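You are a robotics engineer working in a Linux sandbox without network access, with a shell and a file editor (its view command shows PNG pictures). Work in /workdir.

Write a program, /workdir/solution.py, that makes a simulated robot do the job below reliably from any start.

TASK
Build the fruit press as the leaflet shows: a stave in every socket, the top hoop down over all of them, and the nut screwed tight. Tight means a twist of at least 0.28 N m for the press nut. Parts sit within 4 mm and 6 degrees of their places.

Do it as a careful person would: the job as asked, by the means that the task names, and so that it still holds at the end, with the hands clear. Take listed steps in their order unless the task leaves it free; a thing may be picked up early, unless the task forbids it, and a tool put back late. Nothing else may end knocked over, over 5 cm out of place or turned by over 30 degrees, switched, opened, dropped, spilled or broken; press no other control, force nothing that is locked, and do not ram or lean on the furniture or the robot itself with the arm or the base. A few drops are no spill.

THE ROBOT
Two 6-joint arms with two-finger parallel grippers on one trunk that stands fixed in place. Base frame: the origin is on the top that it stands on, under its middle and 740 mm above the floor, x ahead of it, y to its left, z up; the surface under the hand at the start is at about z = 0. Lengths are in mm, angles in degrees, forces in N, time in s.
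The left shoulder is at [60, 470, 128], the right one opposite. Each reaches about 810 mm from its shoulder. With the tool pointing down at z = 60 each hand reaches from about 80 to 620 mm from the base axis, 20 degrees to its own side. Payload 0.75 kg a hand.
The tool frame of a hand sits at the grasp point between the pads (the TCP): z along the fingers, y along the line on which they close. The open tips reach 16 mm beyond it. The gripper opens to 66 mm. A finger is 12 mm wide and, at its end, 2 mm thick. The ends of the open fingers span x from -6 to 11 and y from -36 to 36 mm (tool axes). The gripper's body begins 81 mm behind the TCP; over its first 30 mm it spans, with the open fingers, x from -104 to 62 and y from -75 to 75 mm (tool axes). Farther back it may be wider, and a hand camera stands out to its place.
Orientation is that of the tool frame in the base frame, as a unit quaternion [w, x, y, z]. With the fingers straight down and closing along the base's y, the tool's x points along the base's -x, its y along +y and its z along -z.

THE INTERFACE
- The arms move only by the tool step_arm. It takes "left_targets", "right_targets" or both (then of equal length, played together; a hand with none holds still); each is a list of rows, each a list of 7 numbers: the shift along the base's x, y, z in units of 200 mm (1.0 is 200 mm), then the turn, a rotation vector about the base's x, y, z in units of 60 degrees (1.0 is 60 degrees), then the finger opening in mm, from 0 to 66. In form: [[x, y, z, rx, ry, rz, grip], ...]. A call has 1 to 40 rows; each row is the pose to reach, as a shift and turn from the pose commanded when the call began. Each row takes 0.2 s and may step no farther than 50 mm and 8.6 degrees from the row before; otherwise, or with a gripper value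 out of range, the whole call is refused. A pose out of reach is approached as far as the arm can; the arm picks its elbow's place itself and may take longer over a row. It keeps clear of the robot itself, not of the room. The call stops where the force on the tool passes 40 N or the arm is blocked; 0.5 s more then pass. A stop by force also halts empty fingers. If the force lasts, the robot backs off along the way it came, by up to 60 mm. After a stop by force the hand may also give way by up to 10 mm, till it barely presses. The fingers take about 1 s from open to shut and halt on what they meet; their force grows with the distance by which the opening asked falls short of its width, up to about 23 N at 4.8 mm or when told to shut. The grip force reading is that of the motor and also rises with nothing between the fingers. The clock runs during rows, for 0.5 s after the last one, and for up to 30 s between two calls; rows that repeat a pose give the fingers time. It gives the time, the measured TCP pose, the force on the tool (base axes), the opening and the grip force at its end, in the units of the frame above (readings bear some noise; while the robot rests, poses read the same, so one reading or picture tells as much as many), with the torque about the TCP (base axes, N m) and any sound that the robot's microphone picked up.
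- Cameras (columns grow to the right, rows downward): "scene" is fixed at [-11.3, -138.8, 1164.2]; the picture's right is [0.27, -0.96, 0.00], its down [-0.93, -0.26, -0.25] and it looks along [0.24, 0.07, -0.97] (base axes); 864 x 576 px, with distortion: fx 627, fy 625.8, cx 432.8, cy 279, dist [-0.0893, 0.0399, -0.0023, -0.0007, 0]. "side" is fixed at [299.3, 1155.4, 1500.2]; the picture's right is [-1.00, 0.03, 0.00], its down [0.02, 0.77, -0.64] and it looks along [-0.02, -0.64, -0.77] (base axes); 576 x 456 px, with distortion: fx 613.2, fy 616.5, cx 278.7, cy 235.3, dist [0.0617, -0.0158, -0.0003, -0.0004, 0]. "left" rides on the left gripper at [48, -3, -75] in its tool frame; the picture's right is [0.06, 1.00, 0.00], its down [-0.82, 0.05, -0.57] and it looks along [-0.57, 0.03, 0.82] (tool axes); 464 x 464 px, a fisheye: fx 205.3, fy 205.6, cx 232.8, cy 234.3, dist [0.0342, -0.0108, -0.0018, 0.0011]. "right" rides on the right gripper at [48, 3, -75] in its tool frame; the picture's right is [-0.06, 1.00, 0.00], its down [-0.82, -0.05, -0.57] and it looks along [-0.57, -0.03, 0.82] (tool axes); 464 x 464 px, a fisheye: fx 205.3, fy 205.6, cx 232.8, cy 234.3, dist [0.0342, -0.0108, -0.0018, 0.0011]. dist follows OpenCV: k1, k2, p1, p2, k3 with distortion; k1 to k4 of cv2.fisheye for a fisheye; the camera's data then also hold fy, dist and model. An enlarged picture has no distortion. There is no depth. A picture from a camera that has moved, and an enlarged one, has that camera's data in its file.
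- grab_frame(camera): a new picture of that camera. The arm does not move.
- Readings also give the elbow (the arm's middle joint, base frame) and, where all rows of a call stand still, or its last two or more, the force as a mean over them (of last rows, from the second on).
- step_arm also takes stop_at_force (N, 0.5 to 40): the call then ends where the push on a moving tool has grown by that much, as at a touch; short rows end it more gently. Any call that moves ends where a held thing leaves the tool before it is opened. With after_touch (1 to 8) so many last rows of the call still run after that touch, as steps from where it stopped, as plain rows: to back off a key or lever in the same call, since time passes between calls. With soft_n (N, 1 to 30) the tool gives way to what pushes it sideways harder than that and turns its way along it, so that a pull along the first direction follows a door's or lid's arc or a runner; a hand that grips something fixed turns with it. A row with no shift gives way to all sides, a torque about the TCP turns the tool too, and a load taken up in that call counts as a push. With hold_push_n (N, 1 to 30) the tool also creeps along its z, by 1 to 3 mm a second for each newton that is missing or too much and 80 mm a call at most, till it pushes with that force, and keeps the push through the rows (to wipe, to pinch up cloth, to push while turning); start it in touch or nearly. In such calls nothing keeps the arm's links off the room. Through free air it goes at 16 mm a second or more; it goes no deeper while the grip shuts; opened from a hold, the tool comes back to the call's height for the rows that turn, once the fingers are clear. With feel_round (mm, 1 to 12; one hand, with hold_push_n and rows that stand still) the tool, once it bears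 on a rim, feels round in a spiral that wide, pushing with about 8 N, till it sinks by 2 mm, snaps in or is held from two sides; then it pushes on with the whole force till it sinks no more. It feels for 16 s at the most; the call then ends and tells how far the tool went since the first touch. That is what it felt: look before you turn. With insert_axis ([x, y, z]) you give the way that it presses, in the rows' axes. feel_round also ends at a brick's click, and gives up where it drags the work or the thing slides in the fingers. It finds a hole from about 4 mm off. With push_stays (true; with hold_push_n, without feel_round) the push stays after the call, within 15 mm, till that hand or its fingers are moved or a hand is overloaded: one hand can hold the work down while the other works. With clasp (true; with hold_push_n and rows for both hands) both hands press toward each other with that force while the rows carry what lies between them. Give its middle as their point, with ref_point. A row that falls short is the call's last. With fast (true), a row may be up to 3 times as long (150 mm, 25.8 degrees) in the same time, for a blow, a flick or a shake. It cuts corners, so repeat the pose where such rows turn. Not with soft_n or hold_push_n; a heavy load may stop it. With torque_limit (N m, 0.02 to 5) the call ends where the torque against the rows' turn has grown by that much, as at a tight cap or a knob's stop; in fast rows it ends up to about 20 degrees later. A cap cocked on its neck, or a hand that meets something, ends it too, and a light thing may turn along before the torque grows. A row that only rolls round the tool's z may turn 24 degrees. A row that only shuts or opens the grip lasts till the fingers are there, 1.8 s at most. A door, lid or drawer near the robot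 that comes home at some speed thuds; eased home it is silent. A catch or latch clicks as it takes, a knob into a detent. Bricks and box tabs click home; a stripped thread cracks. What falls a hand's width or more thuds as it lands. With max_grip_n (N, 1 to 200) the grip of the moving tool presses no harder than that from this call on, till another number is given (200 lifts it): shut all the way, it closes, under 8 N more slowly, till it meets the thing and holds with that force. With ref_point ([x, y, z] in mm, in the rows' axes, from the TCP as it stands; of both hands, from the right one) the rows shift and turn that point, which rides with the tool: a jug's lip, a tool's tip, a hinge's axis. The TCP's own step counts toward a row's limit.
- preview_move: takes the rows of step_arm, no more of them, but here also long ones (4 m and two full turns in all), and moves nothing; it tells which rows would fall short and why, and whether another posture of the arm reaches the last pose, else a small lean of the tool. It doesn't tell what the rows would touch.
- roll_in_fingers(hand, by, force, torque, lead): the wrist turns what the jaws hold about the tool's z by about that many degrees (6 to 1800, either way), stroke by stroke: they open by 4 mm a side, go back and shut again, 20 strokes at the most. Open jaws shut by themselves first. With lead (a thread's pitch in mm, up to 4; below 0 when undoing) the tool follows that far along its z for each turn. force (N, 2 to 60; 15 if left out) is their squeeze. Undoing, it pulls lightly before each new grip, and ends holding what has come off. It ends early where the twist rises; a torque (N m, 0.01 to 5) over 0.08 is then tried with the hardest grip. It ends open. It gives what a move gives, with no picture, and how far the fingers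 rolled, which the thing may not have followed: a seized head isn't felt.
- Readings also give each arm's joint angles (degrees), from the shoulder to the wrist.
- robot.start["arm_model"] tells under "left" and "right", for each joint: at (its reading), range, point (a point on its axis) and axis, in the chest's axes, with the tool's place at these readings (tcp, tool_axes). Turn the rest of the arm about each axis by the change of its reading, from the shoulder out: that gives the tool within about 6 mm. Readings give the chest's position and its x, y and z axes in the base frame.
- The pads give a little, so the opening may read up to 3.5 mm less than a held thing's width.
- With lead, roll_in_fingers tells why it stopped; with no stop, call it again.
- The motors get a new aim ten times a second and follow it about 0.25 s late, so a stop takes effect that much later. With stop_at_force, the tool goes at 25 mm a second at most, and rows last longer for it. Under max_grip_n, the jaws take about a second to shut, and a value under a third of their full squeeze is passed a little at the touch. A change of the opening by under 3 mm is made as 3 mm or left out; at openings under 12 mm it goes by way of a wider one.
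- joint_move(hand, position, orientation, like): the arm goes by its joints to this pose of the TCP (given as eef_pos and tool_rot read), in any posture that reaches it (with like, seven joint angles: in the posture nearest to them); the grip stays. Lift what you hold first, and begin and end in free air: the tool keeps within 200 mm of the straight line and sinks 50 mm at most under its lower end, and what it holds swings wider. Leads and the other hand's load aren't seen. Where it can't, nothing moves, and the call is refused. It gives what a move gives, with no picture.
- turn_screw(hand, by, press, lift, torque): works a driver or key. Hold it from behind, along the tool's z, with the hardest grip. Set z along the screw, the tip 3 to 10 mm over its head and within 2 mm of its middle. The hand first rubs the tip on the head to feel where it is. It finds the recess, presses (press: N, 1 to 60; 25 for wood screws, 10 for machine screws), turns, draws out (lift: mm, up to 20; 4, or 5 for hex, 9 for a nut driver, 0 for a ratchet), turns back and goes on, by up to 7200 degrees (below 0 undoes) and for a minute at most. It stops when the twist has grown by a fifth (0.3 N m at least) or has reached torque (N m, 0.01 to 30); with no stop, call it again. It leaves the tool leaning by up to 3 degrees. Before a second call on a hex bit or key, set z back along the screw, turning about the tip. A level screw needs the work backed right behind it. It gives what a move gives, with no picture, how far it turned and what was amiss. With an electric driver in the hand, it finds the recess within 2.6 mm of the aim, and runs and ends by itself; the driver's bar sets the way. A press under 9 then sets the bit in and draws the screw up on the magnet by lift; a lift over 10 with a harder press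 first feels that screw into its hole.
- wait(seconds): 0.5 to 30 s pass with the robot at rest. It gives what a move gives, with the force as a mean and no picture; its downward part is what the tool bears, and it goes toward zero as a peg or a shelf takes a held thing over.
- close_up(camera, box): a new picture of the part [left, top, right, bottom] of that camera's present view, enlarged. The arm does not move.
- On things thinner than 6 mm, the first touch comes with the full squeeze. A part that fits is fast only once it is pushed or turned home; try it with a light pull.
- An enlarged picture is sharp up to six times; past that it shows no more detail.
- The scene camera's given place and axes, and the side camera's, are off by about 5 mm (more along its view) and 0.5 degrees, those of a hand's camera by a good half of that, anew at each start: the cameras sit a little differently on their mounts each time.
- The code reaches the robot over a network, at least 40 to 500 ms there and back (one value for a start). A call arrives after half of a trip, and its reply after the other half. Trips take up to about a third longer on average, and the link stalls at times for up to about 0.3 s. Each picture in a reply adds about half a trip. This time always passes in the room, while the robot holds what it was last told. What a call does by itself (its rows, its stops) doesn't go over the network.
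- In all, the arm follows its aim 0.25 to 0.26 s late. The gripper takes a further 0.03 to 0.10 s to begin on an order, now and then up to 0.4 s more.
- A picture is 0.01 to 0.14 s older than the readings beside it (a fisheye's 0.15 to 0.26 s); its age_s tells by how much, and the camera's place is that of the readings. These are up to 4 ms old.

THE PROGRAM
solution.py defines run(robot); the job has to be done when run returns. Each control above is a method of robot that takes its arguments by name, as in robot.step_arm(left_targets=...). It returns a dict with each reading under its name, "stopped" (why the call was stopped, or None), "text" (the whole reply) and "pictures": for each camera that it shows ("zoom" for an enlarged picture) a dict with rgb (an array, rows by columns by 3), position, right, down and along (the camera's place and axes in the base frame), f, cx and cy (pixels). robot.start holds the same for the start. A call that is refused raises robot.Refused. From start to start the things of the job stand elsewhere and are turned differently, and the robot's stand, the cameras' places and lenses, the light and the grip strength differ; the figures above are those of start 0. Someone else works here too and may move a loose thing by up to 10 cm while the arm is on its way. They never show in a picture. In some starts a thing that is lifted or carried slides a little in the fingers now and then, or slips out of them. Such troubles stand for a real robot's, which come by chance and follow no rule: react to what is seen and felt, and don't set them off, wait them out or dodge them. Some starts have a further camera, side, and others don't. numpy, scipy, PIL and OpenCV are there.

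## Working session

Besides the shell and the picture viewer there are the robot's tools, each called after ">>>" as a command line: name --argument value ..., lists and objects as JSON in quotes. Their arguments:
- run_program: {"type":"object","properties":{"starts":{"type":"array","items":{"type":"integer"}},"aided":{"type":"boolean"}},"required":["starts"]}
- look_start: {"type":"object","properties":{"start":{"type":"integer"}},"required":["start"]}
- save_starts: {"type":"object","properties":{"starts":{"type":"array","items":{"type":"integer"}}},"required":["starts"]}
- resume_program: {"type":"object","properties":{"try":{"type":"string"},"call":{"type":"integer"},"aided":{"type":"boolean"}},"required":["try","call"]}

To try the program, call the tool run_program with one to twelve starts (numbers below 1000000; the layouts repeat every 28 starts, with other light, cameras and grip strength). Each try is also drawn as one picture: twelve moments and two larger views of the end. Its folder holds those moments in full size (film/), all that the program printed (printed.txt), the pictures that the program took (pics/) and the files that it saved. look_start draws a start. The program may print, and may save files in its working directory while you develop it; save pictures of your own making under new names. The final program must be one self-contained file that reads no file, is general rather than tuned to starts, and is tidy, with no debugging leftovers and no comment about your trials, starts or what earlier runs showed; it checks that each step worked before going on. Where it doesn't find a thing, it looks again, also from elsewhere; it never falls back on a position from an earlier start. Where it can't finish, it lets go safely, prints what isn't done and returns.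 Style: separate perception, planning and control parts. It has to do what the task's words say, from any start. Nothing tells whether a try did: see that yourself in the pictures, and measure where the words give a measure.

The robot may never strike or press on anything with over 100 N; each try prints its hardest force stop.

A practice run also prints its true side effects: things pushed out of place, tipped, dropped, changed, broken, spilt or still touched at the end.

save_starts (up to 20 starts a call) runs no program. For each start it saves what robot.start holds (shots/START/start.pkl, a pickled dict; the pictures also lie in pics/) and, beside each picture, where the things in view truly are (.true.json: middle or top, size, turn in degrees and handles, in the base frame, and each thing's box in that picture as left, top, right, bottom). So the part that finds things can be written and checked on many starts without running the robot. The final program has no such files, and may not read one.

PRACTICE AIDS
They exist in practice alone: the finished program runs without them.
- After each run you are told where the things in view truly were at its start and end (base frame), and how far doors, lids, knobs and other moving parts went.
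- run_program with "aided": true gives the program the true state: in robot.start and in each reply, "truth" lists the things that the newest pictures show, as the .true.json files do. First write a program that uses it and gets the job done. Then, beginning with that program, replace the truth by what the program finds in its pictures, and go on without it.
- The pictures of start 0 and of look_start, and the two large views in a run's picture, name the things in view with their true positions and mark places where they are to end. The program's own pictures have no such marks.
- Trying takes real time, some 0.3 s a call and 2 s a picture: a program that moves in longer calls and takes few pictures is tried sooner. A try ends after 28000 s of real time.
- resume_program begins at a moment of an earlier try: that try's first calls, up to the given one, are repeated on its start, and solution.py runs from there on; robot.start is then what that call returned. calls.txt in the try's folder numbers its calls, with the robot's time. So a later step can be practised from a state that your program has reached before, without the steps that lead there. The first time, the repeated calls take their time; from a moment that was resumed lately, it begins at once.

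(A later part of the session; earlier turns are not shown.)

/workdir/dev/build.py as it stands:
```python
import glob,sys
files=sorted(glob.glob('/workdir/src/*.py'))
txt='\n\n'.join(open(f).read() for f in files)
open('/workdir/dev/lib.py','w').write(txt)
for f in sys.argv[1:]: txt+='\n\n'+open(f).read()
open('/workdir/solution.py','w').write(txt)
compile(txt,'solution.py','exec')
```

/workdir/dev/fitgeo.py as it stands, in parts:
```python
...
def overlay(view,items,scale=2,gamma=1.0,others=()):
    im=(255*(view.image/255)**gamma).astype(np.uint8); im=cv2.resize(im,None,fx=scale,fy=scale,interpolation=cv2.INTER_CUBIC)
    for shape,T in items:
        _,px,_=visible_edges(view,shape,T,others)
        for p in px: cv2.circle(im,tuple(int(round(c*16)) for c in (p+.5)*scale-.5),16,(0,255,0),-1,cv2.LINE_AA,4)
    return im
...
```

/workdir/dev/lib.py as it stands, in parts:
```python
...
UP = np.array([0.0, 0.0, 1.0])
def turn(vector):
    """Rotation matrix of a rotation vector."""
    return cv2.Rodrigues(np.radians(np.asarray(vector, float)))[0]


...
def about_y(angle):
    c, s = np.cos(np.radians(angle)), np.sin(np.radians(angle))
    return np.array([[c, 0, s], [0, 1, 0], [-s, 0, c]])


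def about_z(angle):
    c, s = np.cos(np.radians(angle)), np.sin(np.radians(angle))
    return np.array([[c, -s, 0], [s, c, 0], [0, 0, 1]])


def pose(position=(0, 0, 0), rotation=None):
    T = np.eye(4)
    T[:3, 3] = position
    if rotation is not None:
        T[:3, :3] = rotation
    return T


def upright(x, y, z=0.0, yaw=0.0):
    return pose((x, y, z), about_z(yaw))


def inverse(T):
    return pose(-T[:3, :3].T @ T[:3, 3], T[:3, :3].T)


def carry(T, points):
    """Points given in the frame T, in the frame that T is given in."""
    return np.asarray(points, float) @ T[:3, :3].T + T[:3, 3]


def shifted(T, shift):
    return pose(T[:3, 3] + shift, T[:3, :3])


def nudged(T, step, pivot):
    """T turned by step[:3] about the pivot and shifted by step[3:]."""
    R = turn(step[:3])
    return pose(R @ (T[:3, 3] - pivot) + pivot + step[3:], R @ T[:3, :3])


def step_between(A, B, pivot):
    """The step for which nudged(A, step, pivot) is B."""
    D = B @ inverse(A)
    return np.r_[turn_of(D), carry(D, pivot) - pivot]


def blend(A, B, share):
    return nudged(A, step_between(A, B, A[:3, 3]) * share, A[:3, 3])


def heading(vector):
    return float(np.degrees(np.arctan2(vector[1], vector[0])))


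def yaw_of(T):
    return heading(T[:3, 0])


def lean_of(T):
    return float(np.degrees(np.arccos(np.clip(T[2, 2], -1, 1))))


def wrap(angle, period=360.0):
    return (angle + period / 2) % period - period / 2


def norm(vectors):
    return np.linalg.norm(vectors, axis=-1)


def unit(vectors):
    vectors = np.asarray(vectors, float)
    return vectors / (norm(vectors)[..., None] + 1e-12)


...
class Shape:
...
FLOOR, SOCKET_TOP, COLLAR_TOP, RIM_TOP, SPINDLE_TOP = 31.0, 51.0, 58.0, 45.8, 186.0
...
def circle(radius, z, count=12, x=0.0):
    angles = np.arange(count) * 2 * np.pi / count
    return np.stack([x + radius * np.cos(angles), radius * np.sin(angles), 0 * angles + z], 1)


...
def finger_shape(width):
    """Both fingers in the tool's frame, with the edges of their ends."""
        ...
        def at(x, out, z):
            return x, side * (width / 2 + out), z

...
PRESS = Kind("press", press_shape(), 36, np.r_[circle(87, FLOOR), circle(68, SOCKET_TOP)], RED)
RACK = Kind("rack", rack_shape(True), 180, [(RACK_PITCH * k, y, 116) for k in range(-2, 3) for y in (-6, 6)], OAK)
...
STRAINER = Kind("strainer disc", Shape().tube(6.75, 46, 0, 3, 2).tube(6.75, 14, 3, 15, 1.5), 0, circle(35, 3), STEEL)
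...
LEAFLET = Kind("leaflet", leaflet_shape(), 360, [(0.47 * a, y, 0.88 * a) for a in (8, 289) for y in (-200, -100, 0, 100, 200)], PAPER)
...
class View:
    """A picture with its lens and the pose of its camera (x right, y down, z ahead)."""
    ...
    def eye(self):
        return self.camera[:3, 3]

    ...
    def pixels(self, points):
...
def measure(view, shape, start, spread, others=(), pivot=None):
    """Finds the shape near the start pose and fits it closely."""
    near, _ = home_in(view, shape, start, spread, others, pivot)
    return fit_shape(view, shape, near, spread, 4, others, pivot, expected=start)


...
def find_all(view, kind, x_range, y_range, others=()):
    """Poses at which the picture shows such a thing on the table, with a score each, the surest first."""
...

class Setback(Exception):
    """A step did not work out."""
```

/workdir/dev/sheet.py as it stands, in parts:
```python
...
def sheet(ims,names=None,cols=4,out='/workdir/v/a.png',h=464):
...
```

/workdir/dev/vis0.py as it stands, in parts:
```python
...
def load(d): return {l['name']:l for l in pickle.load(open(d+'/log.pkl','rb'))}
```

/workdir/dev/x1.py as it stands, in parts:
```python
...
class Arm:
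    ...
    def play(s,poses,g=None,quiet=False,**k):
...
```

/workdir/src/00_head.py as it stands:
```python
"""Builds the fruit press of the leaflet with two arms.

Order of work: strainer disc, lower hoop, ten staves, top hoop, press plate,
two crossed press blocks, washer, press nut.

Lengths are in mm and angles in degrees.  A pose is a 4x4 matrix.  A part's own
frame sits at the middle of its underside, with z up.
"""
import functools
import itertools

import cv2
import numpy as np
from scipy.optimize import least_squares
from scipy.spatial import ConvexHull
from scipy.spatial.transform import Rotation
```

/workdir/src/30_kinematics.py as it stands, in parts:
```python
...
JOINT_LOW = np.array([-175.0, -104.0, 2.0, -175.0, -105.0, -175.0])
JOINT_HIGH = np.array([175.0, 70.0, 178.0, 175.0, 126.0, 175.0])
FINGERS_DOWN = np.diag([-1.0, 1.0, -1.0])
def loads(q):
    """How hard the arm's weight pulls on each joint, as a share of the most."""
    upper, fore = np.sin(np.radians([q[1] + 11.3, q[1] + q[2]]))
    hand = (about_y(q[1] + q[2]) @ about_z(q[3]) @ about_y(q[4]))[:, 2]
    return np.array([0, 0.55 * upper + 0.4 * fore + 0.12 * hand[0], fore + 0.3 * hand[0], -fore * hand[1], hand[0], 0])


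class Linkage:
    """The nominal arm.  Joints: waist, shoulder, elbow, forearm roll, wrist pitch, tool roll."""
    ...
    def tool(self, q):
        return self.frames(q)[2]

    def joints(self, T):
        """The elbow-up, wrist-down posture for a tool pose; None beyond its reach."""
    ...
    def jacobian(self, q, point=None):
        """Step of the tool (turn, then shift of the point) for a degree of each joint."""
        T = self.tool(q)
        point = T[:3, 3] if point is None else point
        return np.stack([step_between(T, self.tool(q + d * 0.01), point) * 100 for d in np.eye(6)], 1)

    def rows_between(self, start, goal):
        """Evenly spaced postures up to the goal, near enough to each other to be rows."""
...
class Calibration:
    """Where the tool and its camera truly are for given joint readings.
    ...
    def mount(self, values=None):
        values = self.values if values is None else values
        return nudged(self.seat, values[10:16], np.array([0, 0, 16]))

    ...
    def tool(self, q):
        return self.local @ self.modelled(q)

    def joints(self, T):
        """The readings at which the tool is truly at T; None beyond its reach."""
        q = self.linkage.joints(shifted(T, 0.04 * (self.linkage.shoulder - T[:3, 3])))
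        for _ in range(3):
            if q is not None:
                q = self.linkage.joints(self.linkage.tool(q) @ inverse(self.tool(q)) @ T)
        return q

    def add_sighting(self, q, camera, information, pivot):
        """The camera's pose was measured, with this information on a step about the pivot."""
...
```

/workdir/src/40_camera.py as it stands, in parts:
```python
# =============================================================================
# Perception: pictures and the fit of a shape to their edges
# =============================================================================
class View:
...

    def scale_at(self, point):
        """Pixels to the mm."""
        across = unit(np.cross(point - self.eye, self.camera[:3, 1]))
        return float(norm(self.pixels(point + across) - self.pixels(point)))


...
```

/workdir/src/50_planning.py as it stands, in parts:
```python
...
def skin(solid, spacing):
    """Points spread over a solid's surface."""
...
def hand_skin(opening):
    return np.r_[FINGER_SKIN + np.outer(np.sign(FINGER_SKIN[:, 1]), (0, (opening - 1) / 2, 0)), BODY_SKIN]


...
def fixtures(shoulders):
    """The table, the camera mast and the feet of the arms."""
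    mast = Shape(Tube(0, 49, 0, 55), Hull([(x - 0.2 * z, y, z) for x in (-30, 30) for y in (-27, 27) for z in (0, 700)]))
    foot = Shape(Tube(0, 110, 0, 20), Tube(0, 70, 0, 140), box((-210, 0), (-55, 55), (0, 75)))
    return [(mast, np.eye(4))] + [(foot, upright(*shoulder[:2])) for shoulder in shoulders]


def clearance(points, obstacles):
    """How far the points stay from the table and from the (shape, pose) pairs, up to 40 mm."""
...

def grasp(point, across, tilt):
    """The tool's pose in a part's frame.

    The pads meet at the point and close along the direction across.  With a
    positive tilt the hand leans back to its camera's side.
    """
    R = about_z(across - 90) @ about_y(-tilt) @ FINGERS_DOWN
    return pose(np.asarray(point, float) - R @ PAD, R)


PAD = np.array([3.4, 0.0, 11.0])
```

View /workdir/v/a.png

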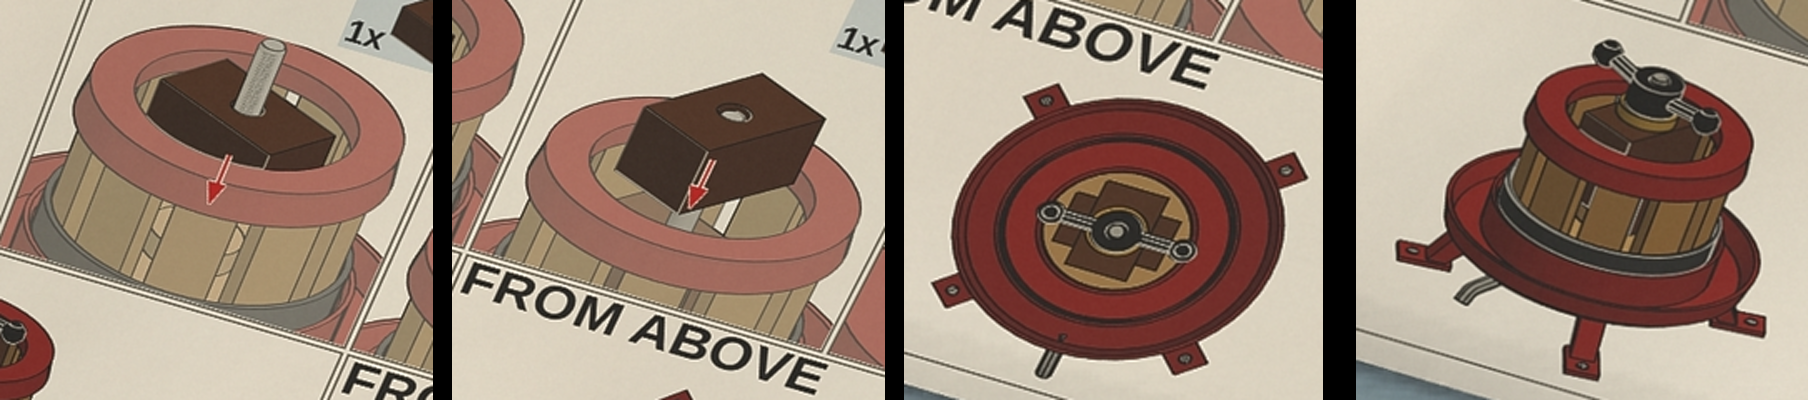

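```bash
cd /workdir
python3 dev/build.py; cat > dev/tcal.py <<'E'
from fitgeo import *; import pickle,time
s=int(sys.argv[1]); D=load('/workdir/runs/006_start%d'%s); st=pickle.load(open('/workdir/shots/%d/start.pkl'%s,'rb'))
v=View(D['scene']['pic']); P=find_all(v,PRESS,(100,500),(-300,300))[0][1]; P=upright(*P[:2,3],0,wrap(yaw_of(P),36)); print(P[:3,3],yaw_of(P))
OUT=[]
for hand in('left','right'):
    lk=Linkage(np.add(st['arm_model'][hand]['point'][1],st['chest position'])); cal=None
    for i in range(16):
        e=D['%s%d'%(hand[0],i)]; v=View(e['pic']); pos,R,q7,_,_,w=e['arms'][hand]
        if cal is None: given=inverse(pose(pos,R))@v.camera; cal=Calibration(lk,given)
        q=lk.joints(v.camera@inverse(given)); t0=time.time()
        v.camera=cal.tool(q)@cal.mount(); v.screens=[(finger_shape(w),cal.tool(q))]
        pivot=carry(P,(0,0,50))
        if i==0:
            f=find_all(v,PRESS,P[0,3]+np.array([-70,70]),P[1,3]+np.array([-70,70])); T=f[0][1]; T=T@upright(0,0,0,-36*round((yaw_of(T)-yaw_of(P))/36)); print([round(a,2) for a,_ in f],T[:3,3])
            fit=measure(v,PRESS.shape,T,(3,3,1.5,4,4,10),pivot=pivot)
        else: fit=measure(v,PRESS.shape,P,(1.5,1.5,1.5,5,5,5),pivot=pivot)
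        t1=time.time(); cam=P@inverse(fit.pose)@v.camera; err=step_between(v.camera,cam,pivot)
        if fit.support>.4: cal.add_sighting(q,cam,fit.information,pivot)
        print(hand,i,'%.2f %d'%(fit.support,fit.count),err,'left over',step_between(np.eye(4),cal.local,pivot),'%.1f %.1f'%(t1-t0,time.time()-t1))
        v.camera=cam; OUT.append((v,P,q,hand,fit.support))
    print(cal.values)
pickle.dump(OUT,open('/tmp/cal%d.pkl'%s,'wb'))
E
cd dev; OMP_NUM_THREADS=1 timeout 500 python3 tcal.py 0
```

```text
[312.32  24.18   0.  ] -0.005919908285953569
[np.float64(0.94), np.float64(0.16), np.float64(0.15), np.float64(0.15)] [310.01  28.35  -1.92]
left 0 0.93 565 [-0.67  1.81  2.41  3.82 -3.74  1.81] left over [ 0.02  0.02  0.01  0.01 -0.    0.01] 0.8 0.1
left 1 0.93 723 [ 0.21  0.25  0.17 -2.11  3.8   1.55] left over [ 0.14  0.29  0.03 -0.29  0.05  0.61] 0.3 0.1
left 2 0.92 507 [ 0.04 -0.22 -0.06  0.85 -2.61 -0.12] left over [ 0.38  0.06  0.03  0.02 -0.25 -0.05] 0.3 0.1
left 3 0.92 662 [-0.19  0.17  0.    0.83 -1.15  0.71] left over [ 0.22  0.34  0.01  0.03 -0.36  0.15] 0.2 0.1
left 4 0.89 671 [-0.1  -0.31  0.03  0.49 -1.18 -0.38] left over [ 0.12  0.07  0.03  0.3  -0.8  -0.13] 0.2 0.1
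left 5 0.92 673 [-0.57  0.02 -0.11 -0.13  2.15 -0.19] left over [-0.36  0.08 -0.03  0.09  0.62 -0.17] 0.2 0.1
left 6 0.93 677 [ 0.2  -0.09  0.08  0.9  -0.25  0.25] left over [-0.12  0.07  0.02  0.26  0.2   0.04] 0.2 0.1
left 7 0.92 714 [ 0.03 -0.25  0.01 -0.38 -0.63  0.82] left over [-0.06 -0.14  0.04 -0.13 -0.2   0.47] 0.2 0.1
left 8 0.93 686 [-0.33  0.07 -0.07 -0.05  0.28 -0.94] left over [-0.31 -0.06 -0.01 -0.12 -0.01 -0.33] 0.2 0.1
left 9 0.92 686 [ 0.49  0.02  0.11  0.7  -1.13 -0.24] left over [ 0.11 -0.01  0.08  0.3  -0.72 -0.31] 0.2 0.2
left 10 0.94 727 [-0.04 -0.   -0.04  0.42  0.32 -0.07] left over [ 0.05 -0.02  0.04  0.6  -0.29 -0.24] 0.2 0.2
left 11 0.92 694 [ 0.04  0.06  0.03 -0.86  0.13  0.52] left over [ 0.08  0.03  0.07 -0.21 -0.11  0.22] 0.2 0.2
left 12 0.95 757 [-0.03 -0.08 -0.14  1.33  0.91 -0.03] left over [ 0.03  0.02 -0.07  0.47  0.51  0.14] 0.2 0.3
left 13 0.95 612 [ 0.06 -0.08  0.14 -0.1  -0.56 -0.18] left over [ 0.08 -0.05  0.07  0.28 -0.05 -0.02] 0.2 0.2
left 14 0.94 721 [-0.   -0.05 -0.14 -0.7   0.23 -0.23] left over [ 0.04 -0.06 -0.05 -0.27  0.13 -0.09] 0.2 0.2
left 15 0.94 717 [-0.08  0.08  0.11 -0.12 -1.17 -0.3 ] left over [-0.02 -0.01  0.06 -0.29 -0.81 -0.29] 0.2 0.3
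[-0.01  0.29 -1.2  -0.69  1.49 -2.32 -0.59  1.   -0.14 -0.3  -0.04  0.11 -0.09  0.98 -1.26  0.05  0.41  0.66 -0.    7.62  0.23 -0.2 ]
[np.float64(0.76), np.float64(0.2), np.float64(0.18), np.float64(0.16)] [302.58  24.52 -10.2 ]
right 0 0.81 620 [ 0.06 -1.8  -7.59  8.05 -1.33 10.34] left over [-0.07 -0.02 -0.63 -0.03 -0.06  0.03] 0.7 0.0
right 1 0.78 552 [ 0.25  0.2   1.26 -8.86 -9.74 -1.23] left over [ 0.1  -0.07 -0.75 -0.32 -0.56  0.1 ] 0.2 0.1
right 2 0.95 718 [ 0.16  0.46  7.66 -0.71  4.24  0.47] left over [-0.2   0.08  0.54  0.04 -0.04  0.16] 0.2 0.1
right 3 0.92 707 [-0.17 -1.15  0.33  6.62  0.94 -1.72] left over [-0.19  0.21  0.33  0.64  0.33 -0.35] 0.2 0.1
right 4 0.93 717 [-0.01 -0.32 -0.07 -0.15  0.67  0.14] left over [-0.12 -0.07  0.15  0.07  0.34 -0.2 ] 0.2 0.2
right 5 0.85 564 [ 0.51 -0.04  0.15 -0.49 -2.13  0.29] left over [ 0.25 -0.02  0.27  0.1  -0.59  0.21] 0.2 0.2
right 6 0.93 719 [-0.2   0.07 -0.15  0.79 -0.78  0.15] left over [ 0.07  0.08  0.1   0.23 -0.54  0.3 ] 0.2 0.2
right 7 0.92 496 [ 0.12  0.21  0.22 -1.82  1.3  -0.07] left over [ 0.14  0.19  0.28 -0.78  0.29  0.29] 0.2 0.2
right 8 0.92 593 [-0.12  0.17 -0.13  0.61 -0.18 -0.46] left over [-0.    0.24  0.12 -0.01  0.07  0.03] 0.2 0.2
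right 9 0.94 693 [-0.05 -0.3  -0.12 -0.78 -0.42 -0.11] left over [-0.05 -0.07 -0.01 -0.5  -0.29 -0.01] 0.2 0.2
right 10 0.94 559 [-0.15  0.25  0.04  0.55  0.49 -2.17] left over [-0.12  0.01  0.07  0.24  0.35 -1.16] 0.2 0.3
right 11 0.92 675 [ 0.07  0.32  0.22  0.21 -0.79  1.1 ] left over [-0.03  0.28  0.26  0.27 -0.3   0.01] 0.2 0.3
right 12 0.94 567 [-0.27  0.19  0.13 -1.08  0.19  0.57] left over [-0.32  0.42  0.35 -0.46 -0.23  0.56] 0.2 0.3
right 13 0.93 661 [ 0.5  -0.41 -0.22  1.14  0.71 -0.57] left over [ 0.16  0.01  0.12  0.54  0.41 -0.08] 0.2 0.3
right 14 0.91 706 [-0.27 -0.12 -0.04 -1.99 -2.28  0.72] left over [-0.07 -0.14  0.08 -1.   -1.25  0.73] 0.2 0.4
right 15 0.92 708 [ 0.21  0.09 -0.12  1.13  1.24 -1.05] left over [ 0.1  -0.06 -0.04  0.1  -0.   -0.24] 0.2 0.3
[ 0.38 -0.24 -0.36 -1.74 -0.82 -0.98  0.22  0.89  0.43  0.21 -0.1  -0.25 -0.04 -1.34  1.07 -0.15 -0.21  0.26  0.02 -0.09 -6.94  4.24]
```

```bash
cd /workdir/dev; OMP_NUM_THREADS=1 timeout 500 python3 tcal.py 1 | cut -c1-130 | grep -v "^left [3-9]\|^right [3-9]\|^left 1[0-4]\|^right 1[0-4]"; python3 - <<'E'
from fitgeo import *; import pickle
O=pickle.load(open('/tmp/cal0.pkl','rb'))
for i,(v,P,q,h,s) in enumerate(O): print(i,h,carry(inverse(P),v.eye).round(0),round(v.focal[0]),v.pixels(carry(P,(0,0,186))).round(),end=' | ')
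sheet([overlay(O[i][0],[(PRESS.shape,O[i][1])],2) for i in(3,12)],cols=2,h=928)
E
```

```text
[310.02  23.1    0.  ] -0.056749621805742834
[np.float64(0.96), np.float64(0.19), np.float64(0.18), np.float64(0.14)] [302.78  32.71   1.08]
left 0 0.96 576 [-0.6  -0.46  0.33  6.91 -9.22 -0.97] left over [-0.   -0.    0.    0.   -0.01 -0.01] 1.2 0.1
left 1 0.95 732 [ 0.35  0.12 -0.39 -2.94  0.04 -0.9 ] left over [ 0.11  0.06 -0.02 -0.24 -0.08  0.27] 0.3 0.1
left 2 0.94 524 [ 0.19 -0.18  0.05 -2.64  3.22 -0.82] left over [-0.2  -0.28  0.06 -0.28  0.23  0.04] 0.3 0.2
left 15 0.95 728 [ 0.07  0.1   0.23 -0.45 -1.43 -0.44] left over [-0.02  0.04  0.06 -0.22 -0.57 -0.39] 0.3 0.3
[ 0.01  0.75 -0.51 -0.78 -0.54 -0.11 -0.42  0.88 -0.26 -0.31 -0.44  0.05 -0.    0.58  1.9   0.17  0.65 -0.31  0.    1.58 -2.05 -0.
[np.float64(0.8), np.float64(0.2), np.float64(0.2), np.float64(0.13)] [295.31  28.77   0.56]
right 0 0.92 703 [-0.66 -2.45 -0.68 12.99 -5.06 -0.22] left over [ 0.03 -0.04 -0.02 -0.    0.   -0.04] 0.9 0.1
right 1 0.80 547 [-0.14  0.17  0.    1.96 -0.48  0.47] left over [-0.07  0.08  0.03  0.16 -0.19  0.33] 0.2 0.0
right 2 0.94 684 [-0.59 -0.26 -0.17 -0.37 -1.25 -0.47] left over [-0.28 -0.06 -0.04 -0.19  0.08  0.17] 0.2 0.1
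right 15 0.93 706 [ 0.12 -0.12 -0.36  0.73  0.8  -0.35] left over [ 0.07 -0.12 -0.1   0.06  0.15 -0.18] 0.3 0.4
[ 0.66  0.96 -0.65 -2.67 -0.72  1.   -0.21  0.99 -0.46 -0.67 -0.24  0.16  0.04 -0.03 -0.24  0.12 -0.19 -0.12  0.04 -1.38 -7.93 -0.
0 left [ 19. 142. 269.] 205 [146. 258.] | 1 left [-77.  54. 340.] 205 [314. 136.] | 2 left [-98.  82. 301.] 205 [132. 284.] | 3 left [-113.   40.  334.] 205 [169. 225.] | 4 left [-63.  56. 282.] 205 [164. 170.] | 5 left [ 19. 148. 286.] 205 [300. 261.] | 6 left [ 46. 104. 293.] 205 [342. 211.] | 7 left [-49.  64. 335.] 205 [250. 170.] | 8 left [-30. 138. 261.] 205 [266. 236.] | 9 left [  3.  55. 290.] 205 [170. 189.] | 10 left [ 23.  54. 285.] 205 [145. 167.] | 11 left [-115.   80.  305.] 205 [219. 221.] | 12 left [ 15.  31. 336.] 205 [218. 107.] | 13 left [ 14. 119. 285.] 205 [120. 232.] | 14 left [-17. 152. 272.] 205 [114. 191.] | 15 left [-92.   5. 316.] 205 [321. 159.] | 16 right [-80. -93. 322.] 205 [163. 164.] | 17 right [  -2. -171.  354.] 205 [243. 243.] | 18 right [-23. -92. 337.] 205 [ 93. 158.] | 19 right [-25. -98. 315.] 205 [365. 168.] | 20 right [-16. -59. 284.] 205 [199. 201.] | 21 right [  13. -176.  308.] 205 [156. 269.] | 22 right [ -48. -177.  338.] 205 [336. 180.] | 23 right [ -37. -121.  345.] 205 [ 99. 236.] | 24 right [-130.   -7.  299.] 205 [220. 266.] | 25 right [ -51. -140.  339.] 205 [247. 226.] | 26 right [-166.  -49.  284.] 205 [340. 271.] | 27 right [ -69. -152.  315.] 205 [331. 202.] | 28 right [ -85. -125.  358.] 205 [152. 257.] | 29 right [   7. -149.  305.] 205 [257. 269.] | 30 right [-103. -163.  320.] 205 [149. 185.] | 31 right [-154.  -27.  293.] 205 [298. 240.] | 
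```

View /workdir/v/a.png

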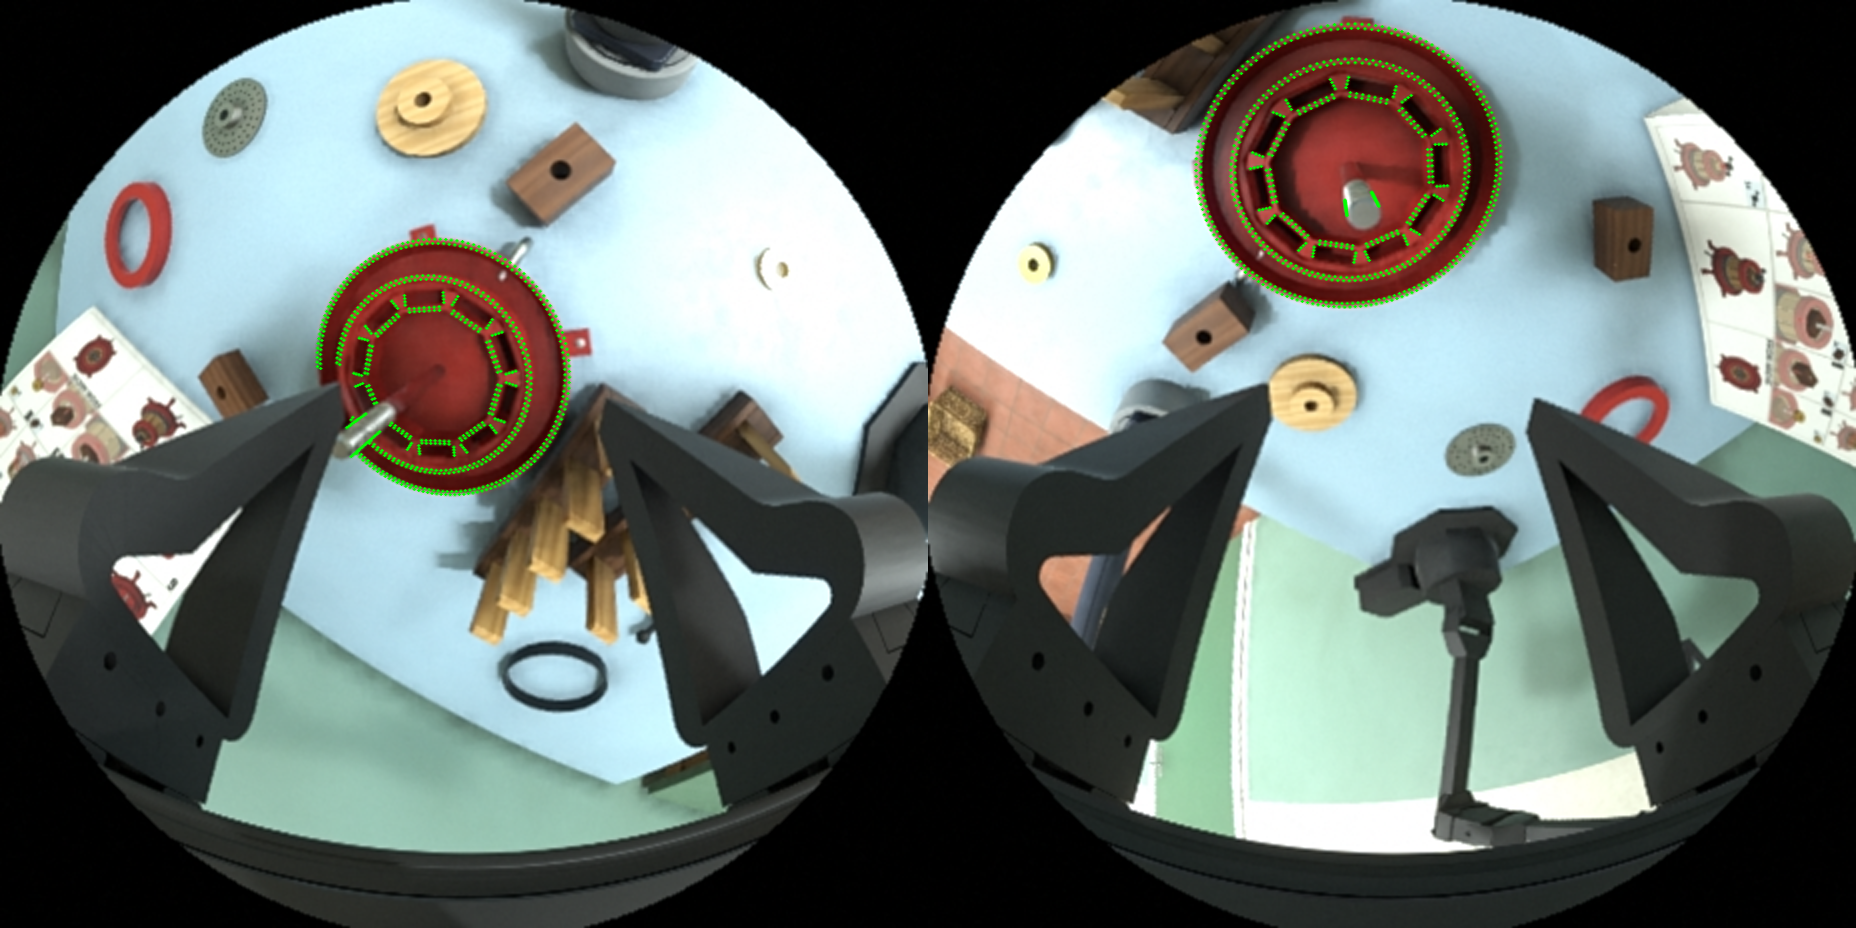

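```bash
cd /workdir; cat > src/60_control.py <<'E'
# =============================================================================
# Control: one arm
# =============================================================================

class Arm:
    """One arm: its readings, its commanded posture and the play between the two.

    Friction lets each joint rest anywhere in a band round its command.  The
    band's middle and half width are tracked, and every move commands a joint
    beyond its goal by just that much.
    """

    STILL = np.array([0.02, 0.03, 0.03, 0.04, 0.04, 0.1])
    SCATTER = np.array([0.08, 0.15, 0.22, 0.1, 0.1, 0.15])

    def __init__(self, robot, hand):
        self.robot, self.hand = robot, hand
        start = robot.start
        self.linkage = Linkage(np.add(start["arm_model"][hand]["point"][1], start["chest position"]))
        self.read(start)
        self.fisheye = View(start["pictures"][hand])
        self.given_mount = inverse(self.reading) @ self.fisheye.camera
        self.calibration = Calibration(self.linkage, self.given_mount)
        self.command, self.opening, self.in_step = self.linkage.joints(self.reading), 66.0, False
        self.play = np.zeros((6, 2))
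        self.doubt = np.tile(np.diag([0.2, 0.12]) ** 2, (6, 1, 1))
        self.stopped = None

    def read(self, reply):
        w, x, y, z = reply[self.hand + "_tool_rot"]
        self.reading = pose(reply[self.hand + "_eef_pos"], Rotation.from_quat([x, y, z, w]).as_matrix())
        q = np.array(reply[self.hand + "_joint angles"], float)[[0, 1, 3, 4, 5, 6]]
        q *= [-1, 1, 1, -1, 1, -1] if self.hand == "left" else 1
        weights = np.r_[[1 / 0.06] * 3, [1 / 0.08] * 3]
        misfit = step_between(self.linkage.tool(q), self.reading, self.reading[:3, 3])
        rows = np.r_[self.linkage.jacobian(q) * weights[:, None], np.eye(6) / 0.04]
        self.q = q + np.linalg.lstsq(rows, np.r_[misfit * weights, np.zeros(6)], rcond=None)[0]
        self.width = reply[self.hand + "_grip_width"]
        self.torque = np.array(reply[self.hand + "_ft_torque"])
        self.reply = reply

    @property
    def tool(self):
        return self.calibration.tool(self.q)

    def look(self, points=None):
        """A picture of the hand's camera, enlarged on the points if there are any."""
        if points is None:
            picture = self.robot.grab_frame(camera=self.hand)["pictures"][self.hand]
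        else:
            self.fisheye.camera = self.tool @ self.calibration.mount()
            picture = self.robot.close_up(camera=self.hand, box=self.fisheye.box_round(points))["pictures"]["zoom"]
        view = View(picture)
        misfit = step_between(self.linkage.tool(self.q), view.camera @ inverse(self.given_mount), self.linkage.tool(self.q)[:3, 3])
        self.q = self.q + np.linalg.solve(self.linkage.jacobian(self.q), misfit)
        view.camera = self.tool @ self.calibration.mount()
        view.screens = [(finger_shape(self.width), self.tool)]
        return view

    def band(self, q):
        """Middle and half width of the range in which reading minus command comes to rest."""
        load = loads(q)
        middle = np.array([0, 0, 0.25, 0, 0.1, 0]) + np.array([0, 2.07, 0, 0.6, 0.36, 0]) * load
        half = np.array([0.14, 0.46 + 1.13 * abs(load[1]), 0.4, 0.12, 0.23, 0.24])
        return middle + self.play[:, 0], np.maximum(half + self.play[:, 1], 0.3 * half)

    def send(self, commands, opening=None, **options):
        """Plays joint commands as rows, with more put in where they are too far apart."""
        self.opening = self.opening if opening is None else opening
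        rows = [q for a, b in zip([self.command, *commands], commands) for q in self.linkage.rows_between(a, b)]
        self.stopped = None
        while rows and not self.stopped:
            origin = self.linkage.tool(self.command)
            steps = [step_between(origin, self.linkage.tool(q), origin[:3, 3]) for q in rows[:40]]
            targets = [[*map(float, step[3:] / 200), *map(float, step[:3] / 60), float(self.opening)] for step in steps]
            reply = self.robot.step_arm(**{self.hand + "_targets": targets}, **options)
            self.read(reply)
            self.command, rows = rows[len(steps) - 1], rows[40:]
            self.stopped = reply["stopped"] or ("out of reach" if "out of reach" in reply["text"] else None)
        if self.stopped:
            self.command, self.in_step = self.q - self.band(self.q)[0], False
        return not self.stopped

    def follow(self, path, opening=None, free=True, rest=1, **options):
        """Moves through postures.  In free air the outcome corrects the friction bands."""
        commands, command, last, way = [], self.command, self.q, np.zeros(6)
        for q in path:
            moves = np.abs(q - last) > self.STILL
            way, last = np.where(moves, np.sign(q - last), way), np.where(moves, q, last)
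            middle, half = self.band(last)
            if not commands and len(path) > 1:
                commands.append(np.where(moves, self.q - middle + 0.7 * way * half, command))
            command = np.where(way != 0, last - middle + way * half, command)
            commands.append(command.clip(JOINT_LOW + [2, 2, 12, 2, 2, 2], JOINT_HIGH - 2))
        before = self.q
        arrived = self.send(commands + commands[-1:] * rest, opening, **options)
        if arrived and free:
            self.learn(way, min(np.abs(self.q - before).max(), 40))
        return arrived

    def learn(self, way, travel):
        self.doubt += np.diag([0.02 + 0.002 * travel, 0.005 + 0.001 * travel]) ** 2
        middle, half = self.band(self.q)
        for j in np.flatnonzero(way):
            sight = np.array([1.0, -way[j]])
            gain = self.doubt[j] @ sight / (sight @ self.doubt[j] @ sight + (0.8 * self.SCATTER[j]) ** 2)
            self.play[j] += gain * (self.q[j] - self.command[j] - middle[j] + way[j] * half[j])
            self.doubt[j] -= np.outer(gain, sight @ self.doubt[j])

    def fall_in_step(self):
        """Makes the commanded posture known again, by a joint move on the spot."""
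        T = self.linkage.tool(self.command)
        x, y, z, w = Rotation.from_matrix(T[:3, :3]).as_quat()
        self.read(self.robot.joint_move(hand=self.hand, position=[float(v) for v in T[:3, 3]],
                                        orientation=[float(v) for v in (w, x, y, z)], like=self.reply[self.hand + "_joint angles"]))
        self.in_step = True

    def slide(self, T, pace=6.0, **options):
        """Moves the tool along a straight line, pace mm a row."""
        start = self.tool
        step = step_between(start, T, start[:3, 3])
        count = int(max(norm(step[3:]) / pace, norm(step[:3]) / 4)) + 1
        path = [self.calibration.joints(blend(start, T, (i + 1) / count)) for i in range(count)]
        if any(q is None for q in path):
            raise Setback("a pose is out of reach")
        return self.follow(path, **options)

    def trim(self, T, point, side, height=2.0, angle=1.0, along=UP, tries=7):
        """Brings a point of the tool within side, height (taken along a direction) and angle of its place.

        Every joint that is moved lands a little off, so only those move that are worth it.
        """
        weights = np.eye(6) / angle
        weights[3:, 3:] = np.eye(3) / side + np.outer(along, along) * (1 / height - 1 / side)
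        for _ in range(tries):
            pivot = carry(self.tool, point)
            miss = weights @ step_between(self.tool, T, pivot)
            if norm(miss) < 1:
                return True
            slopes = weights @ self.linkage.jacobian(self.q, carry(self.linkage.tool(self.q), point))
            choices = []
            for used in list(itertools.product((0, 1), repeat=6))[1:]:
                part = slopes * used
                change = np.linalg.solve(part.T @ part + 0.01 * np.eye(6), part.T @ miss)
                left = np.sum((miss - part @ change) ** 2)
                choices.append((left + 0.35 * np.sum((part * self.SCATTER) ** 2), tuple(change)))
            if not self.follow([self.q + min(choices)[1]]):
                break
        return False

    def grip(self, opening):
        """Sets the fingers' opening with the arm at ease, pushing on nothing."""
        self.doubt[1:3, 0, 0] += 0.15 ** 2
        return self.send([self.q - self.band(self.q)[0]] * 2, opening)
E
python3 - <<'E'
import re
p='/workdir/src/00_head.py'; s=open(p).read()
if 'class Setback' not in s:
    s=s.rstrip('\n')+'''


class Setback(Exception):
    """A step did not work out."""
'''
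open(p,'w').write(s)
p='/workdir/src/40_camera.py'; s=open(p).read()
s=s.replace('''    def scale_at(self, point):''','''    def box_round(self, points):
        """The box of the picture's own shape that holds the points."""
        pixels = self.pixels(points)
        low, high = np.maximum(pixels.min(0) - 8, 0), np.minimum(pixels.max(0) + 8, self.size)
        half = self.size / 2 * np.clip(((high - low) / self.size).max(), 1 / 6, 0.8)
        middle = np.clip((low + high) / 2, half, self.size - half)
        return [int(v) for v in np.r_[middle - half, middle + half]]

    def scale_at(self, point):''')
open(p,'w').write(s)
E
python3 - <<'E'
p='/workdir/src/50_planning.py'; s=open(p).read()
s=s[:s.index('def grasp(')]
s+='''def grasp(point, across, tilt):
    """The tool's pose in a part's frame.

    The pads meet at the point and close along the direction across.  With a
    positive tilt the hand leans back to its camera's side.
    """
    R = about_z(across - 90) @ about_y(-tilt) @ FINGERS_DOWN
    return pose(np.asarray(point, float) - R @ PAD, R)


def leaning(arm, T, pivot, least=0):
    """The posture for the tool pose, with the hand leant back about the pivot as far as the reach asks."""
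    axis = unit(np.cross(T[:3, 3] - arm.linkage.shoulder, UP))
    for lean in range(least, 70, 2):
        q = arm.calibration.joints(nudged(T, np.r_[axis * lean, 0, 0, 0], pivot))
        if arm.linkage.room(q) > (4 if lean else 1):
            return q, lean
    raise Setback("a pose is out of reach")


def column(arm, q, height, point):
    """Postures from q on that lift a point of the tool straight up, slowly at first."""
    T = arm.calibration.tool(q)
    postures, risen, lean = [q], 0.0, 0
    while risen < height:
        risen = min(height, risen + np.clip(0.5 * risen, 5, 25))
        q, lean = leaning(arm, shifted(T, UP * risen), carry(T, point) + UP * risen, lean)
        postures.append(q)
    return postures


def swing(arm, start, goal):
    """Postures between two others, with all joints speeding up and slowing down together."""
    count = int(1.3 * len(arm.linkage.rows_between(start, goal))) + 2
    speeds = np.minimum(np.minimum(np.arange(count), np.arange(count)[::-1]) + 0.7, 2.5)
    return list(start + np.outer(np.cumsum(speeds) / speeds.sum(), goal - start))


def route(arm, goal, points, point, obstacles):
    """The lowest free way to a posture: up, across and down.

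    The points, in the tool's frame, cover the hand and what it holds.
    """
    def room(q):
        return clearance(carry(arm.calibration.tool(q), points), obstacles)

    ends = arm.q, goal
    lowest = [carry(arm.calibration.tool(q), points)[:, 2].min() for q in ends]
    snug = min(3.0, *[room(q) - 1.5 for q in ends])
    for level in (35, 70, 105, 140, 175, 215, 250, 290):
        up, down = [column(arm, q, level - low, point) for q, low in zip(ends, lowest)]
        across = swing(arm, up[-1], down[-1])
        if all(room(q) > 20 for q in across) and all(room(q) > snug for q in up + down):
            return up[1:] + across + down[-2::-1]
    raise Setback("there is no free way")


PAD = np.array([3.4, 0.0, 11.0])
'''
open(p,'w').write(s)
E
cat > dev/helpers.py <<'E'
import pickle, time
np.set_printoptions(precision=2,suppress=True,linewidth=200)
LOG=[]
def keep(name,view,**k):
    LOG.append(dict(name=name,image=view.image.astype(np.uint8),camera=view.camera.copy(),focal=view.focal,centre=view.centre,lens=view.lens,distortion=view.distortion,**k))
    return view
def dump(): pickle.dump(LOG,open('log.pkl','wb'))
def ori(A,p,tilt=0,roll=0,side=0):
    return pose(p,about_z(heading(np.array(p)-A.linkage.shoulder))@turn((side,0,0))@about_y(-tilt)@about_z(roll)@FINGERS_DOWN)
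E
cat > dev/t3.py <<'E'
def see_fingers(A):
    A.grip(44); tool=A.tool
    v=A.look(carry(tool,[(3,-30,16),(3,30,16),(15,-40,-15),(15,40,-15)])); v.screens=[]; tool=A.tool
    fit=measure(v,finger_shape(A.width),tool,(.4,.4,.4,3,3,3),pivot=carry(tool,(0,0,16)))
    print(A.hand,'fingers %.2f'%fit.support,step_between(np.eye(4),inverse(tool)@fit.pose,np.array([0,0,16.]))); keep('fingers',v,pose=fit.pose,width=A.width)
    A.calibration.seat=inverse(fit.pose)@v.camera
def sight(A,P,v,others=(),first=False):
    pivot=carry(P,(0,0,60))
    if first:
        T=find_all(v,PRESS,P[0,3]+np.array([-70,70]),P[1,3]+np.array([-70,70]))[0][1]; T=T@upright(0,0,0,-36*round((yaw_of(T)-yaw_of(P))/36))
        fit=max((measure(v,PRESS.shape,T@upright(0,0,0,y),(3,3,1.5,4,4,10),pivot=pivot) for y in(-7.2,0,7.2)),key=lambda f:f.support)
    else: fit=measure(v,PRESS.shape,P,(1.2,1.2,1.2,5,5,4),others,pivot=pivot)
    cam=P@inverse(fit.pose)@v.camera; print('  press %.2f %d'%(fit.support,fit.count),step_between(v.camera,cam,pivot))
    if fit.support>.5: A.calibration.add_sighting(A.q,cam,fit.information,pivot); v.camera=cam
    keep('press',v,pose=P,q=A.q,hand=A.hand)
def go(A,q,obs,pts=None,point=PAD,opening=None):
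    t=time.process_time(); path=route(A,q,hand_skin(66) if pts is None else pts,point,obs); t=time.process_time()-t
    ok=A.follow(path,opening,rest=2); print('  go %d rows plan %.1fs'%(len(path),t),A.stopped,A.q-q,'t=%.0f'%A.reply['clock']); return ok
def run(robot):
    L=Arm(robot,'left'); R=Arm(robot,'right'); v=View(robot.start['pictures']['scene'])
    P=find_all(v,PRESS,(100,500),(-300,300))[0][1]; P=upright(*P[:2,3],0,wrap(yaw_of(P),36))
    F={k:[upright(*T[:2,3],0,yaw_of(T)) for s,T in find_all(v,k,(-100,760),(-720,720))] for k in(RACK,STRAINER,LEAFLET)}
    obs=fixtures([L.linkage.shoulder,R.linkage.shoulder])+[(PRESS.shape,P),(LEAFLET.shape,F[LEAFLET][0])]+[(RACK.shape,T) for T in F[RACK][:2]]
    try:
      for A in(L,R):
        A.fall_in_step(); home=A.q.copy(); see_fingers(A); c=carry(P,(0,0,50))
        for i,(tilt,roll,side) in enumerate([(15,0,0),(20,80,12),(35,-10,0),(15,-80,-12)]):
            T=ori(A,c,tilt,roll,side); T=shifted(T,-T[:3,2]*200/-T[2,2]); q,lean=leaning(A,T,c)
            go(A,q,obs,opening=66); sight(A,P,A.look(),first=i==0)
            keep('zpress',A.look(carry(P,np.r_[circle(125,0),circle(101,45)])),pose=P); keep('ztop',A.look(carry(P,circle(12,186))),pose=P)
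        print(A.calibration.values); print(A.play.T)
        if A is L: go(A,home,obs)
      A=R; S=F[STRAINER][0]; G=grasp((0,0,10),0,10)
      yaw=heading(S[:3,3]-A.linkage.shoulder)+90; S=upright(*S[:2,3],0,yaw)
      go(A,leaning(A,shifted(S@G,UP*55),S[:3,3])[0],obs)
      for k in range(2):
        v=A.look(carry(S,circle(65-10*k,0))); fit=measure(v,STRAINER.shape,S,(.6,.6,.01,8,8,3)); print('strainer %.2f'%fit.support,step_between(S,fit.pose,S[:3,3])); keep('strainer',v,pose=fit.pose)
        S=upright(*fit.pose[:2,3],0,yaw); A.calibration.local=S@inverse(fit.pose)@A.calibration.local
        if k==0: A.slide(shifted(S@G,UP*14),15); A.slide(S@G)
        print(' before trim',step_between(A.tool,S@G,S[:3,3])); t=A.reply['clock']
        print(' trim',A.trim(S@G,PAD,1,1.2,1.5),step_between(A.tool,S@G,S[:3,3]),A.reply['clock']-t)
      A.grip(0); print('width',A.width,A.reply['right_grasp_force'],step_between(A.tool,S@G,S[:3,3]))
      A.slide(shifted(A.tool,UP*40)); H=inverse(G)
      def held(H):
        v=A.look(carry(A.tool@H,circle(52,0))); T=A.tool@H; fit=measure(v,STRAINER.shape,T,(2,2,.01,1.5,1.5,1.5)); print('held %.2f'%fit.support,step_between(H,inverse(A.tool)@fit.pose,H[:3,3]),A.width); keep('held',v,pose=fit.pose); return inverse(A.tool)@fit.pose
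      H=held(H); pts=np.r_[hand_skin(28),carry(H,np.concatenate([skin(s,8) for s in STRAINER.shape.solids]))]
      seat=upright(*P[:2,3],0,heading(P[:3,3]-A.linkage.shoulder)+90); at=lambda z:shifted(seat,UP*z)@inverse(H)
      T=at(215); T=shifted(T,-unit(T[:3,0]*[1,1,0])*75); A.calibration.local=np.eye(4)
      go(A,leaning(A,T,carry(T,H[:3,3]))[0],obs,pts,H[:3,3]); H=held(H)
      v=A.look(); sight(A,P,v,[(STRAINER.shape,A.tool@H)]); keep('ztop',A.look(carry(P,circle(12,186))),pose=P)
      qe=A.calibration.joints(at(SPINDLE_TOP)); J=A.linkage.jacobian(qe,carry(A.linkage.tool(qe),H[:3,3]))[3:,1]; e1=np.eye(6)[1]/-J[2]
      Th=A.calibration.tool(qe-6*e1); A.slide(shifted(Th,UP*12),15); A.slide(Th); t=A.reply['clock']
      print(' before trim',step_between(A.tool,Th,carry(A.tool,H[:3,3])))
      print(' trim',A.trim(Th,H[:3,3],.4,3,1.2,unit(J)),step_between(A.tool,Th,carry(A.tool,H[:3,3])),A.reply['clock']-t)
      def rep(tag): print(tag,(A.tool@H)[:3,3]-P[:3,3],'lean %.1f'%lean_of(A.tool@H),A.reply['right_contact_force'],A.stopped)
      rep('hover'); z=(A.tool@H)[2,3]; A.follow([A.q+e1*(z-SPINDLE_TOP+9)*s for s in(.25,.5,.75,1)],free=False); rep('entry'); held(H)
      L.q=L.q; 
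      if (A.tool@H)[2,3]<SPINDLE_TOP-4:
        for z in(150,110,95):
            A.slide(at(z),8,free=False); rep('down %d'%z); held(H)
        A.grip(40); rep('open'); keep('after',A.look()); A.slide(shifted(A.tool,UP*110),12); keep('after',A.look())
    finally: dump()
E
python3 dev/build.py dev/helpers.py dev/t3.py
```

```text
(no output)
```

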